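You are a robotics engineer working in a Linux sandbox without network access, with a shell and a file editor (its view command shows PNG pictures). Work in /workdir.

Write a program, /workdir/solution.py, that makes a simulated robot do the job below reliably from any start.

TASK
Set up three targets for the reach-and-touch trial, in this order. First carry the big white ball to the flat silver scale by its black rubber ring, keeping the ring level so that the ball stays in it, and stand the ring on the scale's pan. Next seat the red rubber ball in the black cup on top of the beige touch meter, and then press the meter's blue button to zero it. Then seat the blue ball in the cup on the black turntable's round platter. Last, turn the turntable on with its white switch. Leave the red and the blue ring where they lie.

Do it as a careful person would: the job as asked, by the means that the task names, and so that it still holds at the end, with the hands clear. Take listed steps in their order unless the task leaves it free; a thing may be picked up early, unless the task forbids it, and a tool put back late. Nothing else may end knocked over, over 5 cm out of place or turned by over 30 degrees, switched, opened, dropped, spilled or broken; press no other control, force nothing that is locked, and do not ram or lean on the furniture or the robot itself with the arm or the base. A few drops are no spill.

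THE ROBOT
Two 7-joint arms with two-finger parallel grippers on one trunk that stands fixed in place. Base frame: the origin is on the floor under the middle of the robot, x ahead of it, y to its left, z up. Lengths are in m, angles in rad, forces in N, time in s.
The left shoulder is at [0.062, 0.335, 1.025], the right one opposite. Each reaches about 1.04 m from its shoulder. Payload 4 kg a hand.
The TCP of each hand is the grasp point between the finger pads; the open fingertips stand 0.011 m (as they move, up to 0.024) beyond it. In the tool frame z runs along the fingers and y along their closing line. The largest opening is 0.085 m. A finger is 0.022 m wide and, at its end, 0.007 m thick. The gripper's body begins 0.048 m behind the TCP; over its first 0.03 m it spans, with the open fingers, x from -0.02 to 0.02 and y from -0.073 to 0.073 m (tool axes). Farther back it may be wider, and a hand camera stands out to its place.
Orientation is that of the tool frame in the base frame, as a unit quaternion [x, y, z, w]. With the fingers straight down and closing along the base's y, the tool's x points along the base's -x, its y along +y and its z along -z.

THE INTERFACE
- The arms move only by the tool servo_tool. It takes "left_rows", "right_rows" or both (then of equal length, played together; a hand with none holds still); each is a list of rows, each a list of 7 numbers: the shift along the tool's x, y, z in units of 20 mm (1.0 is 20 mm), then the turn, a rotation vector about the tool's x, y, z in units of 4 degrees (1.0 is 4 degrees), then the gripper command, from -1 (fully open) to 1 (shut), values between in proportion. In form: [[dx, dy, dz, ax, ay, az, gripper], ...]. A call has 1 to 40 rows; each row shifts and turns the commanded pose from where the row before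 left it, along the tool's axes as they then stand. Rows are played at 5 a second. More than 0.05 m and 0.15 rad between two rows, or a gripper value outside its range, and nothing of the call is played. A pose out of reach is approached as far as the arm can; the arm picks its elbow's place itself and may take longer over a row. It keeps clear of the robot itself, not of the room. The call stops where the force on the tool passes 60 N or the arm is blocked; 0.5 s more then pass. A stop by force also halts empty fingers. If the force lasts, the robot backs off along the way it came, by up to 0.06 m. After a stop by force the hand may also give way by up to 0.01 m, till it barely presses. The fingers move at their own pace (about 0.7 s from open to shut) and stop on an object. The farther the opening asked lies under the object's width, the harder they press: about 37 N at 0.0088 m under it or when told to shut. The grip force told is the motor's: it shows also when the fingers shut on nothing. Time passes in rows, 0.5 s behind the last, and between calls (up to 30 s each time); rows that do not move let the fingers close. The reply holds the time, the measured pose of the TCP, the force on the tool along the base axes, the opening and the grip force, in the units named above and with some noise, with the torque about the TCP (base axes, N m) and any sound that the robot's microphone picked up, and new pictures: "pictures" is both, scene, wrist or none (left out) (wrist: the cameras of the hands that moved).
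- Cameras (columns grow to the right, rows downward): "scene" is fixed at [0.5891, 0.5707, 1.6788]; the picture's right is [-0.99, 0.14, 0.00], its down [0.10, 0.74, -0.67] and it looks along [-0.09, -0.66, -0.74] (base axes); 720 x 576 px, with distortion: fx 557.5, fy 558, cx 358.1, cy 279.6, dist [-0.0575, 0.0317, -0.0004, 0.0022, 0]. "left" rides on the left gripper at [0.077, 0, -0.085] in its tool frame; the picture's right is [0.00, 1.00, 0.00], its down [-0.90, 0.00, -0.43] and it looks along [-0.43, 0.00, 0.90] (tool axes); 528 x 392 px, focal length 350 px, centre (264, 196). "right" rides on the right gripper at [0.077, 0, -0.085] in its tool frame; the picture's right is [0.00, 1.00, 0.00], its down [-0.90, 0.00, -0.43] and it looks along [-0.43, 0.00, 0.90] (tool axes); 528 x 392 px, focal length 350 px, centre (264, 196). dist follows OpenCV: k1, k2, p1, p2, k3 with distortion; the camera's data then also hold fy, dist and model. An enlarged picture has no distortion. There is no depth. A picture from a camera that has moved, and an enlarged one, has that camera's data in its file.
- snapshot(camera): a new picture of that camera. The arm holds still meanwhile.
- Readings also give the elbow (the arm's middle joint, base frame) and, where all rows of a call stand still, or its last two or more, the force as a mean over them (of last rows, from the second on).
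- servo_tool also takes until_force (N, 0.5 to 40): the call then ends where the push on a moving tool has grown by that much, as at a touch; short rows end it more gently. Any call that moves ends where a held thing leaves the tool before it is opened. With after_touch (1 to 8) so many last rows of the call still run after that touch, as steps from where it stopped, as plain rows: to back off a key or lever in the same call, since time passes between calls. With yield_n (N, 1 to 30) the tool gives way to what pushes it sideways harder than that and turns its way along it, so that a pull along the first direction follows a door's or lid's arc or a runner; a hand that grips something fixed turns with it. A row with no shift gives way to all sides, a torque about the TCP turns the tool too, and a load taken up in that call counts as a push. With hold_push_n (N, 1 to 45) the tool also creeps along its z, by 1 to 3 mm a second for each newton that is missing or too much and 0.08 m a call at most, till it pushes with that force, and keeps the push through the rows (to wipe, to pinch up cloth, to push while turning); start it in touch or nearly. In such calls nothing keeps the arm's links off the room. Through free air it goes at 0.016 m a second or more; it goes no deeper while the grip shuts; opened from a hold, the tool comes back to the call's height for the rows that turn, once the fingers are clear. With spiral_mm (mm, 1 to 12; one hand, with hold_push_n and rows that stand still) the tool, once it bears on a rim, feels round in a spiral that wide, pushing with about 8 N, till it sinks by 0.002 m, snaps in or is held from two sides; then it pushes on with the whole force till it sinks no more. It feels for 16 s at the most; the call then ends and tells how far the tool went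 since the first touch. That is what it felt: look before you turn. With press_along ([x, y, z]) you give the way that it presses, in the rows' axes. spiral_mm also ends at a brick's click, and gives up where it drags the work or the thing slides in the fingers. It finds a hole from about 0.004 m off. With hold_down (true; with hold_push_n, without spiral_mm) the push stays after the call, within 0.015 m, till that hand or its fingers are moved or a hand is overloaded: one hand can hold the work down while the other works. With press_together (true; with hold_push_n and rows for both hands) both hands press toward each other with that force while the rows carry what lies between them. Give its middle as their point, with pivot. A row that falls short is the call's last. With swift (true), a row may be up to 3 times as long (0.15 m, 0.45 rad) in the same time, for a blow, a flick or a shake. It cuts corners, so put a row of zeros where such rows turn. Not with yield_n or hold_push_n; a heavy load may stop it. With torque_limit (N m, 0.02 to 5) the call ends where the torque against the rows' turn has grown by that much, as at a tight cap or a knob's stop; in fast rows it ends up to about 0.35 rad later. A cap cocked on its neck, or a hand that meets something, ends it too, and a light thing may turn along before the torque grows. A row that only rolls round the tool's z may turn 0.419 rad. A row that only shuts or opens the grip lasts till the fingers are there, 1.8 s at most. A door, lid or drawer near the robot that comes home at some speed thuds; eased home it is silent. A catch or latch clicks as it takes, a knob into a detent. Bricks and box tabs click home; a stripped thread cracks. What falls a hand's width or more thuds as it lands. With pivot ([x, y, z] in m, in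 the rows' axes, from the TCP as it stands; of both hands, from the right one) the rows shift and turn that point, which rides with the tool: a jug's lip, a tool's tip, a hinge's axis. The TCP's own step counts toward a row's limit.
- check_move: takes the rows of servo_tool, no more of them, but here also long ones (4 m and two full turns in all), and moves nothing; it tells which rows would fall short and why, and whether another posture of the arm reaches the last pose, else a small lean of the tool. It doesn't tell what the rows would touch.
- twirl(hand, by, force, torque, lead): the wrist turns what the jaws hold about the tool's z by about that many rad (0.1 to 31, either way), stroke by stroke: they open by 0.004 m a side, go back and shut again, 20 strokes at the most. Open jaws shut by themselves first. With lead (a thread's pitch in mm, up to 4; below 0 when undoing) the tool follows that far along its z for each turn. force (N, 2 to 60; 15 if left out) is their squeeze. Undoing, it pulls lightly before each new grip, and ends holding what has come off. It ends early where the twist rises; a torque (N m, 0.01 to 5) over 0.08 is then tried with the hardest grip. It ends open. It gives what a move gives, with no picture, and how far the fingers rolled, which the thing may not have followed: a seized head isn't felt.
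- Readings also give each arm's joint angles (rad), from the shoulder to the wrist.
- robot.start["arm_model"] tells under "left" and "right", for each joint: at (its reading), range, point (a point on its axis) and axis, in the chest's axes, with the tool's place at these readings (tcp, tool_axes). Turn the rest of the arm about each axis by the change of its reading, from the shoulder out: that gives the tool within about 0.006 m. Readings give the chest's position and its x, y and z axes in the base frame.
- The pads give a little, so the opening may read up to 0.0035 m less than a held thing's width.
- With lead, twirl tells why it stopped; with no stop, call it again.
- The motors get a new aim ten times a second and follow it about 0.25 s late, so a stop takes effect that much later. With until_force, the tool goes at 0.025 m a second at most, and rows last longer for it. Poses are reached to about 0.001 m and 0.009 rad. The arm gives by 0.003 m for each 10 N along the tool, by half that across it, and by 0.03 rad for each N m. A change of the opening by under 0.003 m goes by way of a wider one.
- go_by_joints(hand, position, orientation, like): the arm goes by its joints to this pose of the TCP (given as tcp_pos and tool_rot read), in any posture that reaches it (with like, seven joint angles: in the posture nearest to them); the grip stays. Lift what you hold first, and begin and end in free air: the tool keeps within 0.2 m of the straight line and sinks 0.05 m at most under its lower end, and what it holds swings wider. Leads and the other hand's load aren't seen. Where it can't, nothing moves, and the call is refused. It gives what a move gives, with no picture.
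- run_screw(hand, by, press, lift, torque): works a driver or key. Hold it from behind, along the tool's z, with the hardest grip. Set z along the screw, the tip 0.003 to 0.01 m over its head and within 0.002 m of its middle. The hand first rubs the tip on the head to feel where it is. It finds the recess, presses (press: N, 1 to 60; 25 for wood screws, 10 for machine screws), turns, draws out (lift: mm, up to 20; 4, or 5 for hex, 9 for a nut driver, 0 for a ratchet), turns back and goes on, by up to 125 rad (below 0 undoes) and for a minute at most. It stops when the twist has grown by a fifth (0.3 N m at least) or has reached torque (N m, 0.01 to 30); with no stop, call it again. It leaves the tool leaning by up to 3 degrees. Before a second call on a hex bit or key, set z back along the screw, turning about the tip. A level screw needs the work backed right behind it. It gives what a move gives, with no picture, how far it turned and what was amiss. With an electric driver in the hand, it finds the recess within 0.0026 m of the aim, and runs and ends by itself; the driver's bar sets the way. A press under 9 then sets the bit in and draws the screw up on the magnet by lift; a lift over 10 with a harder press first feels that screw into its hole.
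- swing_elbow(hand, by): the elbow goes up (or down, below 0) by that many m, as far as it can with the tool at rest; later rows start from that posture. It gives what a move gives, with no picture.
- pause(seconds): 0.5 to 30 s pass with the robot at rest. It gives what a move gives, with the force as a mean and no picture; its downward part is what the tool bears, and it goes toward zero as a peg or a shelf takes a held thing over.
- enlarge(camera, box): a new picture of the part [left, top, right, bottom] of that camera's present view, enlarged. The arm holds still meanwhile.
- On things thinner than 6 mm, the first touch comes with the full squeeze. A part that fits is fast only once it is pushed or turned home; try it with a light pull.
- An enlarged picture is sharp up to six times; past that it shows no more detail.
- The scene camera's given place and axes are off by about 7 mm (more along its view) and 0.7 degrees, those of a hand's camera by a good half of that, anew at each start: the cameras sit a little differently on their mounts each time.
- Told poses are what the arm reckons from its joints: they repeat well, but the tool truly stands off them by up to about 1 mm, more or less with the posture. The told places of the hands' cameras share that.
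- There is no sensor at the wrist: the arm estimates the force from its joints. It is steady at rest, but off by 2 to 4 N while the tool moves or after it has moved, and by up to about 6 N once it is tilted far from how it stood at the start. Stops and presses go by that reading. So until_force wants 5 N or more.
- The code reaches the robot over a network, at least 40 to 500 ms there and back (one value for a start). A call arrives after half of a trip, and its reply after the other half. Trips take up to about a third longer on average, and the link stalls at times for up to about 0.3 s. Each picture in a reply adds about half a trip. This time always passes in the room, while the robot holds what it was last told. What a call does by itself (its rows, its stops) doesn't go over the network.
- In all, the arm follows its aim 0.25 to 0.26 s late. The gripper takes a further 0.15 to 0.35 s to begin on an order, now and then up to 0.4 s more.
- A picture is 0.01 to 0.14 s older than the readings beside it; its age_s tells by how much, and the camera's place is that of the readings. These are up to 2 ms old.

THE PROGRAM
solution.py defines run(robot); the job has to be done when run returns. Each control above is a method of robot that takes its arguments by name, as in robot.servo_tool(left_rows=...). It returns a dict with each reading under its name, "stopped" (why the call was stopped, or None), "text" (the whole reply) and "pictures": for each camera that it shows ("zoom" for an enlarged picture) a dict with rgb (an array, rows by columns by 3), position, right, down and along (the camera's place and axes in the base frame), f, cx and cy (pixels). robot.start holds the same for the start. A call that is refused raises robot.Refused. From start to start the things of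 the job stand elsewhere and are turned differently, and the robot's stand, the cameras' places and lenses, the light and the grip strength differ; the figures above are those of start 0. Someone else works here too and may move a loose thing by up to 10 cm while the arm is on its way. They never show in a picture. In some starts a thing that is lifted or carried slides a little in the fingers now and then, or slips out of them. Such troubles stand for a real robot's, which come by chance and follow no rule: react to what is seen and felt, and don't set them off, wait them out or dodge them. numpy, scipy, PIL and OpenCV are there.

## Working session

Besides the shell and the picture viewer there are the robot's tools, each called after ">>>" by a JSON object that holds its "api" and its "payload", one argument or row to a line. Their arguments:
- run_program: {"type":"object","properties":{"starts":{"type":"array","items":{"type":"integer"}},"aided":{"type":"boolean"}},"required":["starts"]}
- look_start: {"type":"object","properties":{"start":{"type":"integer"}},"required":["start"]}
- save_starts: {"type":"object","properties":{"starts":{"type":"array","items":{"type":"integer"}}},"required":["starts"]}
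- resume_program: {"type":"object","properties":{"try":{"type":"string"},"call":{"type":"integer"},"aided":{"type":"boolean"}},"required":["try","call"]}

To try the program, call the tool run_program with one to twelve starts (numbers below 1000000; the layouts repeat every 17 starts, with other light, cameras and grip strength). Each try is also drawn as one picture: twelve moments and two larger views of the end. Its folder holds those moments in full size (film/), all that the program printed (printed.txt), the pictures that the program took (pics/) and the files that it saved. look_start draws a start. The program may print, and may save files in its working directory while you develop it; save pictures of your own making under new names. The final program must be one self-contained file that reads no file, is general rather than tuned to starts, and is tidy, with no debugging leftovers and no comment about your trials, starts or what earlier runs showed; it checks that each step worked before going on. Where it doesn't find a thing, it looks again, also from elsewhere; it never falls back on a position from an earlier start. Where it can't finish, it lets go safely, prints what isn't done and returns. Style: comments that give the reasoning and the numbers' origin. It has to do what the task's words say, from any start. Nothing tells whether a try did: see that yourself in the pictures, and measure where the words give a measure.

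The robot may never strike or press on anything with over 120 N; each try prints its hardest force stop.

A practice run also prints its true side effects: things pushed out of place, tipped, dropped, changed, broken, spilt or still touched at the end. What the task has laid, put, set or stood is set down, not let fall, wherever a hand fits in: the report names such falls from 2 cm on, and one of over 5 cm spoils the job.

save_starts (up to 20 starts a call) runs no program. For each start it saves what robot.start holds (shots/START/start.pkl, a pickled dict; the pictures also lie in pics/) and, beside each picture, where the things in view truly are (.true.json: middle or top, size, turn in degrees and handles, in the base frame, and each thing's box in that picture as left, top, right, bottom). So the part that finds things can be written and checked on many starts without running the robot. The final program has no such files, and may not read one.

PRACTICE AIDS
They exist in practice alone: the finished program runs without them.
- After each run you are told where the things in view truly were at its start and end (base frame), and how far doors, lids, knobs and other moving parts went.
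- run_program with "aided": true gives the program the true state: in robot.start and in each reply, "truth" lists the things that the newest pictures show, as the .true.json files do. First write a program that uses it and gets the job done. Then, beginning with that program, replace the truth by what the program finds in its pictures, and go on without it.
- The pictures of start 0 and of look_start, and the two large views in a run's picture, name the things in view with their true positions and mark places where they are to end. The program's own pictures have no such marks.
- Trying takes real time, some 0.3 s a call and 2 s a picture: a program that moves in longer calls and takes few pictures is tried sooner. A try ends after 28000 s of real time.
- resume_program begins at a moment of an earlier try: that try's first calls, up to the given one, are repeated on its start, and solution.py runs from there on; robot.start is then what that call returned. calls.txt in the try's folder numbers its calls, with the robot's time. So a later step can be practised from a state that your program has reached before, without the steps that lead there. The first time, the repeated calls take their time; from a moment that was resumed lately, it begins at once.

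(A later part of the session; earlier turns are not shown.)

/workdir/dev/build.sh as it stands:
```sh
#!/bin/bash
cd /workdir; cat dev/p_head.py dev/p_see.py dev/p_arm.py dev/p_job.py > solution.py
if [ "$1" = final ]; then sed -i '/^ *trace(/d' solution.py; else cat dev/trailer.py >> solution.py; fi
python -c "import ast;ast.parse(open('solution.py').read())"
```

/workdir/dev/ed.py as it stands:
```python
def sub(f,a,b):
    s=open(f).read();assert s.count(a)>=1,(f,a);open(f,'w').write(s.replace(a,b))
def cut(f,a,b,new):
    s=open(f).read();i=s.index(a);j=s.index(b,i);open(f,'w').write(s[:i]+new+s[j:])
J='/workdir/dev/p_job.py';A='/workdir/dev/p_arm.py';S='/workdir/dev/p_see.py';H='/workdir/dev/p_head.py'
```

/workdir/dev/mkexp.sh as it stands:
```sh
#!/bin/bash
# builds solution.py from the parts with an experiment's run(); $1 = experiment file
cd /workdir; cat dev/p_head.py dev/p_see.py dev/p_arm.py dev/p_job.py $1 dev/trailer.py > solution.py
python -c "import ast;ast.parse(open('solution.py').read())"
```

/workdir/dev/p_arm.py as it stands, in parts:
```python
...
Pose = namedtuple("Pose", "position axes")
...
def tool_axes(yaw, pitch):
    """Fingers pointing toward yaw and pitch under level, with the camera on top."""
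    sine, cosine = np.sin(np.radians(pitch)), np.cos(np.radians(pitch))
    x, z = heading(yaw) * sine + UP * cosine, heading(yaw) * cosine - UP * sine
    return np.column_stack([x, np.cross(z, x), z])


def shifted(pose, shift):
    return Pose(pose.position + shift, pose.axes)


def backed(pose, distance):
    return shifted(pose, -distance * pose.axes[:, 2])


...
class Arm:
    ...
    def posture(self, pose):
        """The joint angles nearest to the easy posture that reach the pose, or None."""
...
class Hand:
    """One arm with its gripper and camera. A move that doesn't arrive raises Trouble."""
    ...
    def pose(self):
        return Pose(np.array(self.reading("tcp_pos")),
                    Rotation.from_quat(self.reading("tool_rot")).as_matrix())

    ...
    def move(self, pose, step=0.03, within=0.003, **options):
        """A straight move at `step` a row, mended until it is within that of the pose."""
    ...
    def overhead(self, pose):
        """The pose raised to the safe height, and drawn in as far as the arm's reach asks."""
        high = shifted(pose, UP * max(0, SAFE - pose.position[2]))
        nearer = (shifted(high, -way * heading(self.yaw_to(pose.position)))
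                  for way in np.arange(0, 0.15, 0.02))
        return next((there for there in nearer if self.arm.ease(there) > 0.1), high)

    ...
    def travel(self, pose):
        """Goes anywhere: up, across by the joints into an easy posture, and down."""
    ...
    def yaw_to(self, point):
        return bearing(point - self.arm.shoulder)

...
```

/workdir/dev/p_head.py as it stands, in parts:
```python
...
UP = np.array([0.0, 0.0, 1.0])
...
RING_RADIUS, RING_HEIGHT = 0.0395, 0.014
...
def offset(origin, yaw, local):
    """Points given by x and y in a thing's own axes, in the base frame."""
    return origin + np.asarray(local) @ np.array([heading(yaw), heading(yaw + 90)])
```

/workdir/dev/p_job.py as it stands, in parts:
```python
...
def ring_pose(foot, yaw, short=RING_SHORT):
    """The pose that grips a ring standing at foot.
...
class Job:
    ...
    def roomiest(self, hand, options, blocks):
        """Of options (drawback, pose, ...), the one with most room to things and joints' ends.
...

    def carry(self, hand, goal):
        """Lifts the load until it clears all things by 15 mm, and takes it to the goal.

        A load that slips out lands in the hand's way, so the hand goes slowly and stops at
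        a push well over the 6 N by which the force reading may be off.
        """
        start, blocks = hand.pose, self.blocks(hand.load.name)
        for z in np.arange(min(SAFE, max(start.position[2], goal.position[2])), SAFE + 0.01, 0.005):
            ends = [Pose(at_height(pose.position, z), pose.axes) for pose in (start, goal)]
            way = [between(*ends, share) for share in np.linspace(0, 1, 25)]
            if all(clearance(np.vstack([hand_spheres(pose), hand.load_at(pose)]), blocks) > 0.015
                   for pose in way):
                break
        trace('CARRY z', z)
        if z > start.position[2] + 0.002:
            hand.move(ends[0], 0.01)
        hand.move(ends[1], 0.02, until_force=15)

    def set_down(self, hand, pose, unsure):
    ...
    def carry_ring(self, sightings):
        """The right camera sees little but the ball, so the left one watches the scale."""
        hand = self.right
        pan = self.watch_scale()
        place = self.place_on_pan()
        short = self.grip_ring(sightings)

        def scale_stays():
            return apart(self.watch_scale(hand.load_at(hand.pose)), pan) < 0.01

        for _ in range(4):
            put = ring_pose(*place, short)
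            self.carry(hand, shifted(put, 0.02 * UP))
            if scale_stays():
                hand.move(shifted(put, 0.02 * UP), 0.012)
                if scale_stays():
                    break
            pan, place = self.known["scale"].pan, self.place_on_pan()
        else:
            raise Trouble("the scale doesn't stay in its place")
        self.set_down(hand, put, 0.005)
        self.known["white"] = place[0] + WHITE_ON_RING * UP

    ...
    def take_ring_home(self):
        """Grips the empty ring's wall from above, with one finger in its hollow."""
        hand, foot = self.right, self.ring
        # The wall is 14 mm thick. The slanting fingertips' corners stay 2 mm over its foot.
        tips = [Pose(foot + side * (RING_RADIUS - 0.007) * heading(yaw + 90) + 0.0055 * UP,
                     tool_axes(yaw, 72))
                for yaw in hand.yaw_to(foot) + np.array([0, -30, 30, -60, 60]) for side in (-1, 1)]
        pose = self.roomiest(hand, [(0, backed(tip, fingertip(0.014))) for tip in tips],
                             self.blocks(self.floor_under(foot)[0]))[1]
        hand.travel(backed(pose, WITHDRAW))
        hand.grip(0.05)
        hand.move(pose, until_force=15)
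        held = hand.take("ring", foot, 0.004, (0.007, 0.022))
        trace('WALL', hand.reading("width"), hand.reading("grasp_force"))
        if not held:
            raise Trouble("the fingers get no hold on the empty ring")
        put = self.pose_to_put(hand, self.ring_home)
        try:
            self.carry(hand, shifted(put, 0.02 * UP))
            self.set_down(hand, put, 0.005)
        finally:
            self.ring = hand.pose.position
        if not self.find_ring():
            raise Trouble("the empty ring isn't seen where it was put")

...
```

```bash
cd /workdir; for d in runs/0{10,14,16,21,26,28}_start*; do [ -f $d/log.txt ] || continue; echo "$(basename $d) $(grep -E '^DOWN' $d/log.txt | sed 's/DOWN True//; s/[][]//g' | awk '{printf "%5.1f ", $3*1000}') | $(grep -c 'left the tool' $d/log.txt)"; done; for d in 010_start101 016_start123; do echo == $d; sed 's/ q\[.*//' runs/$d/log.txt | grep -m1 -B9 -A3 'left the tool' | cut -c1-150; done
```

```text
010_start101  | 2
010_start102  -0.1  -4.2   6.7  | 0
010_start103  -0.0  -1.1  -3.5  | 0
010_start104   1.0  -2.8   4.5  | 0
010_start105  | 0
010_start106   0.5  -1.4   2.5  | 0
010_start107   0.3  -3.4  -1.2  | 0
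010_start108  -0.3  -3.9  -7.0  | 0
010_start109   0.3  -1.9  -1.2  | 0
010_start110  -0.0  -3.2   7.6  | 0
010_start111   0.1  -0.5  -2.1  | 0
010_start112  -0.4  -1.8  -5.8  | 0
014_start101   0.9   1.3   2.6  | 0
014_start105  -0.5  -1.2   1.1  | 0
014_start110  -0.3  -1.2   0.7  | 0
016_start113   0.1  -1.1   0.8  | 0
016_start114  -0.4  -1.3   0.3  | 0
016_start115   0.8  -0.0   0.7  | 0
016_start116  -0.7  -0.5   0.7  | 0
016_start117   0.9  -0.5   0.8  | 0
016_start118  -0.3   0.8   0.6  | 0
016_start119  -0.7  -1.0   0.2  | 0
016_start120   0.8  -0.8   0.9  | 0
016_start121  -0.1  -0.3   0.5  | 0
016_start122   0.8   0.9   0.5  | 0
016_start123  | 2
016_start124   0.1   0.3   3.7  | 0
021_start101   0.2   2.7   0.4  | 0
021_start123  -0.1  -1.1   3.2  | 0
021_start200   1.1  -0.7   1.5  | 0
026_start125  -0.0  -0.2   0.4  | 0
026_start126   3.1  -0.7   0.3  | 0
026_start127   0.1   0.1   0.6  | 0
026_start128   0.1  -0.9   0.6  | 0
026_start129   0.4   1.7  -0.0  | 0
026_start130   0.5  -0.0   0.6  | 0
026_start131   0.3  -0.0   0.1  | 0
026_start132   1.1  -0.1   0.4  | 0
026_start133   0.6  -1.2   0.7  | 0
026_start134  | 0
026_start208   1.8  -0.8   0.4  | 0
026_start210   2.0  -0.6   0.9  | 0
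028_start134   0.5  -0.4   0.7  | 0
028_start208   1.5  -0.5   0.6  | 0
== 010_start101
  24 servo r t58.6 p[0.6986, -0.2864, 0.8671] w0.0853 g0.0 F[0.2, 0.7, 0.3]
  25 servo r t60.5 p[0.6991, -0.2861, 0.8673] w0.0745 g10.6 F[0.2, -0.1, 2.6]
      truth white ball [ 0.71  -0.27   0.902] -> [ 0.713 -0.267  0.905]
RING 0.006 [0.0008 0.0001 0.0004] 0.0745 10.6
  26 servo r t61.8 p[0.6983, -0.2854, 0.8873] w0.0745 g10.6 F[0.8, 1.3, -0.5]
      truth white ball [ 0.713 -0.267  0.905] -> [ 0.712 -0.266  0.924]
ROOM 0.004166666666666667 [ 0.4793 -0.101   0.8847] 70.0 0.4883883701392537
CARRY z 0.9297070107468124
  27 servo r t67.7 p[0.6981, -0.2859, 0.9286] w0.0704 g0.1 F[0.9, 0.7, -1.3]
     > stopped in row 4 (right hand): the held thing left the tool; the commanded pose is now the measured one
      truth white ball [ 0.712 -0.266  0.924] -> [ 0.865 -0.163  0.9  ]
Trying to stand the white ball's ring on the scale: the right hand was stopped: stopped in row 4 (right hand): the held thing left the tool; the comma
  28 servo l t68.4 p[0.3829, 0.0661, 1.1561] w0.0853 g0.1 F[-2.3, -0.5, -0.2]
== 016_start123
  33 servo r t81.6 p[0.6743, -0.3672, 0.8687] w0.0852 g0.0 F[0.9, 0.7, -3.7]
  34 snapshot right
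CAL [ 0.7081 -0.3195  0.9022] [-0.001   0.0026 -0.0007 -0.001  -0.0012  0.0001] 0.6
  35 servo r t84.2 p[0.6965, -0.336, 0.8676] w0.0852 g0.1 F[1.3, 1.3, -3.1]
  36 servo r t86.1 p[0.6966, -0.3364, 0.8678] w0.0736 g10.9 F[0.7, 1.2, 0.1]
      truth white ball [ 0.71  -0.32   0.902] -> [ 0.712 -0.315  0.905]
RING 0.006 [-0.0001 -0.0006  0.0007] 0.0736 10.9
CARRY z 0.9297070107468124
  37 servo r t88.2 p[0.6968, -0.3368, 0.9185] w0.0701 g0.1 F[0.9, 3.4, -3.2]
     > stopped in row 7 (right hand): the held thing left the tool; the commanded pose is now the measured one
      truth white ball [ 0.712 -0.315  0.905] -> [ 0.73  -0.292  0.914]
Trying to stand the white ball's ring on the scale: the right hand was stopped: stopped in row 7 (right hand): the held thing left the tool; the comma
  38 servo r t89.3 p[0.6967, -0.337, 0.918] w0.0848 g0.2 F[0.9, 3.6, -4.3]
```

```bash
cd /workdir; cat > /tmp/e.py <<'E'
exec(open('dev/ed.py').read())
cut(J,'    def carry(self, hand, goal):','        start, blocks = hand.pose','''    def carry(self, hand, goal, **options):
        """Lifts the load until it clears all things by 15 mm, and takes it to the goal."""
''')
sub(J,"        hand.move(ends[1], 0.02, until_force=15)\n","        hand.move(ends[1], 0.02, **options)\n")
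sub(J,'''            put = ring_pose(*place, short)
            self.carry(hand, shifted(put, 0.02 * UP))
''','''            put = ring_pose(*place, short)
            # Should the ring slip out, the ball lands in the hand's way. So the hand goes
            # slowly, and stops at a push well over the 6 N that the reading may be off.
            self.carry(hand, shifted(put, 0.02 * UP), until_force=15)
''')
cut(J,"        # The wall is 14 mm thick.","        pose = self.roomiest(hand, [(0, backed(tip",'''        # The wall is 14 mm thick. The fingertips slant: their low corners stay 2 mm over its
        # foot, and what meets the wall lies 6 mm behind their middle.
        tips = [Pose(offset(foot + 0.0055 * UP, yaw, [0.006, side * (RING_RADIUS - 0.007)]),
                     tool_axes(yaw, 72))
                for yaw in hand.yaw_to(foot) + np.array([0, -30, 30, -60, 60]) for side in (-1, 1)]
''')
E
python /tmp/e.py; cat > dev/x8.py <<'E'

def run(robot):
    h = Hand(robot, "right")
    foot = np.array([0.6973, -0.3376, 0.8667]) - (ring_pose(np.zeros(3), 55).position)
    h.travel(h.overhead(ring_pose(foot, 55, 0.06)))
    print('EXP', h.pose.position, h.arm.posture(h.pose))
E
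dev/mkexp.sh dev/x8.py; grep -E "^ +(22|26) " runs/026_start208/log.txt | cut -c1-170; sed -n '25,28p' runs/026_start208/calls.txt
```

```text
  22 snapshot right
  26 servo r t64.5 p[0.6873, -0.2962, 1.089] w0.0851 g0.0 F[0.4, -1.3, -0.3] q[0.14, 0.63, -0.22, 0.95, 0.54, 1.41, -1.2]
25 58.1 s snapshot
26 64.5 s servo_tool
27 69.2 s go_by_joints
28 72.9 s go_by_joints
```

>>> {"api": "resume_program", "payload": {
  "try": "026_start208",
  "call": 26,
  "aided": true
}}

```text
start 208: the program ran to its end; ended at 73 s after 1 calls; force stops 0; side effects: none; picture: runs/032_start208/film.png
truly, at the start (base frame, m): rubber ball ring middle [0.71, -0.32, 0.857], turned -90.0 degrees; bench scale pan top [0.488, -0.14, 0.868], turned -90.0 degrees; red ball middle [0.52, -0.28, 0.88], turned -90.0 degrees; touch meter seat top [0.76, -0.07, 0.917], turned -90.0 degrees; zero button middle [0.629, -0.115, 0.909], slid to -0.0 (shut 0.0, open 0.004); blue ball middle [0.48, 0.18, 0.878], turned -90.0 degrees; turntable cup top [0.775, 0.145, 0.914], turned -90.0 degrees; turntable switch middle [0.622, 0.27, 0.905], turned to -25.0 degrees (shut -25.0, open 25.0); rubber ball ring middle [0.48, 0.18, 0.857], turned -90.0 degrees; speed dial middle [0.628, 0.12, 0.91], turned to -50.0 degrees (shut -50.0, open 50.0); touch meter switch middle [0.633, -0.022, 0.91], turned to 25.0 degrees (shut -25.0, open 25.0)
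truly, at the end (base frame, m): rubber ball ring middle [0.71, -0.32, 0.857], turned -90.0 degrees; bench scale pan top [0.488, -0.14, 0.868], turned -90.0 degrees; red ball middle [0.52, -0.28, 0.88], turned -90.0 degrees; touch meter seat top [0.76, -0.07, 0.917], turned -90.0 degrees; zero button middle [0.629, -0.115, 0.909], slid to -0.0 (shut 0.0, open 0.004); blue ball middle [0.48, 0.18, 0.878], turned -90.0 degrees; turntable cup top [0.775, 0.145, 0.914], turned -90.0 degrees; turntable switch middle [0.622, 0.27, 0.905], turned to -25.0 degrees (shut -25.0, open 25.0); white ball middle [0.71, -0.32, 0.902], turned -90.0 degrees; rubber ball ring middle [0.52, -0.28, 0.857], turned -90.0 degrees; bench scale middle [0.47, -0.14, 0.859], turned -90.0 degrees; touch meter switch middle [0.633, -0.022, 0.91], turned to 25.0 degrees (shut -25.0, open 25.0); bench scale tare button middle [0.384, -0.195, 0.869], slid to -0.0 (shut 0.0, open 0.002); rubber ball ring middle [0.48, 0.18, 0.857], turned -90.0 degrees; speed dial middle [0.628, 0.12, 0.91], turned to -50.0 degrees (shut -50.0, open 50.0); touch meter cup middle [0.76, -0.07, 0.92], slid to 0.0 (shut -0.001, open 0.006)
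truly, parts that move: zero button slides from 0 (shut) to 4 (open) mm: -0 at the start, -0 to -0 on the way, -0 at the end; turntable switch turns from -25 (shut) to 25 (open) degrees: -25 at the start, -25 to -25 on the way, -25 at the end; speed dial turns from -50 (shut) to 50 (open) degrees: -50 at the start, -50 to -50 on the way, -50 at the end; touch meter switch turns from -25 (shut) to 25 (open) degrees: 25 at the start, 25 to 25 on the way, 25 at the end; turntable platter turns from 0 (shut) to 360 (open) degrees: 0 at the start, 0 to 0 on the way, 0 at the end; touch meter cup slides from -1 (shut) to 6 (open) mm: 0 at the start, 0 to 0 on the way, 0 at the end; bench scale tare button slides from 0 (shut) to 2 (open) mm: -0 at the start, -0 to -0 on the way, -0 at the end
```

```bash
cd /workdir; cat $(ls -d runs/*_start208 | tail -1)/log.txt | cut -c1-200
```

```text
  1 go_by r t72.6 p[0.6662, -0.382, 1.0893] w0.0851 g0.1 F[1.1, 1.9, -2.5] q[-1.15, 1.03, -1.35, 1.38, -0.04, 0.86, 1.26]
EXP [ 0.6662 -0.382   1.0893] [-1.148   1.026  -1.3475  1.3859 -0.0485  0.8554  1.2719]
```

```bash
cd /workdir; dev/build.sh
```

```text
(no output)
```

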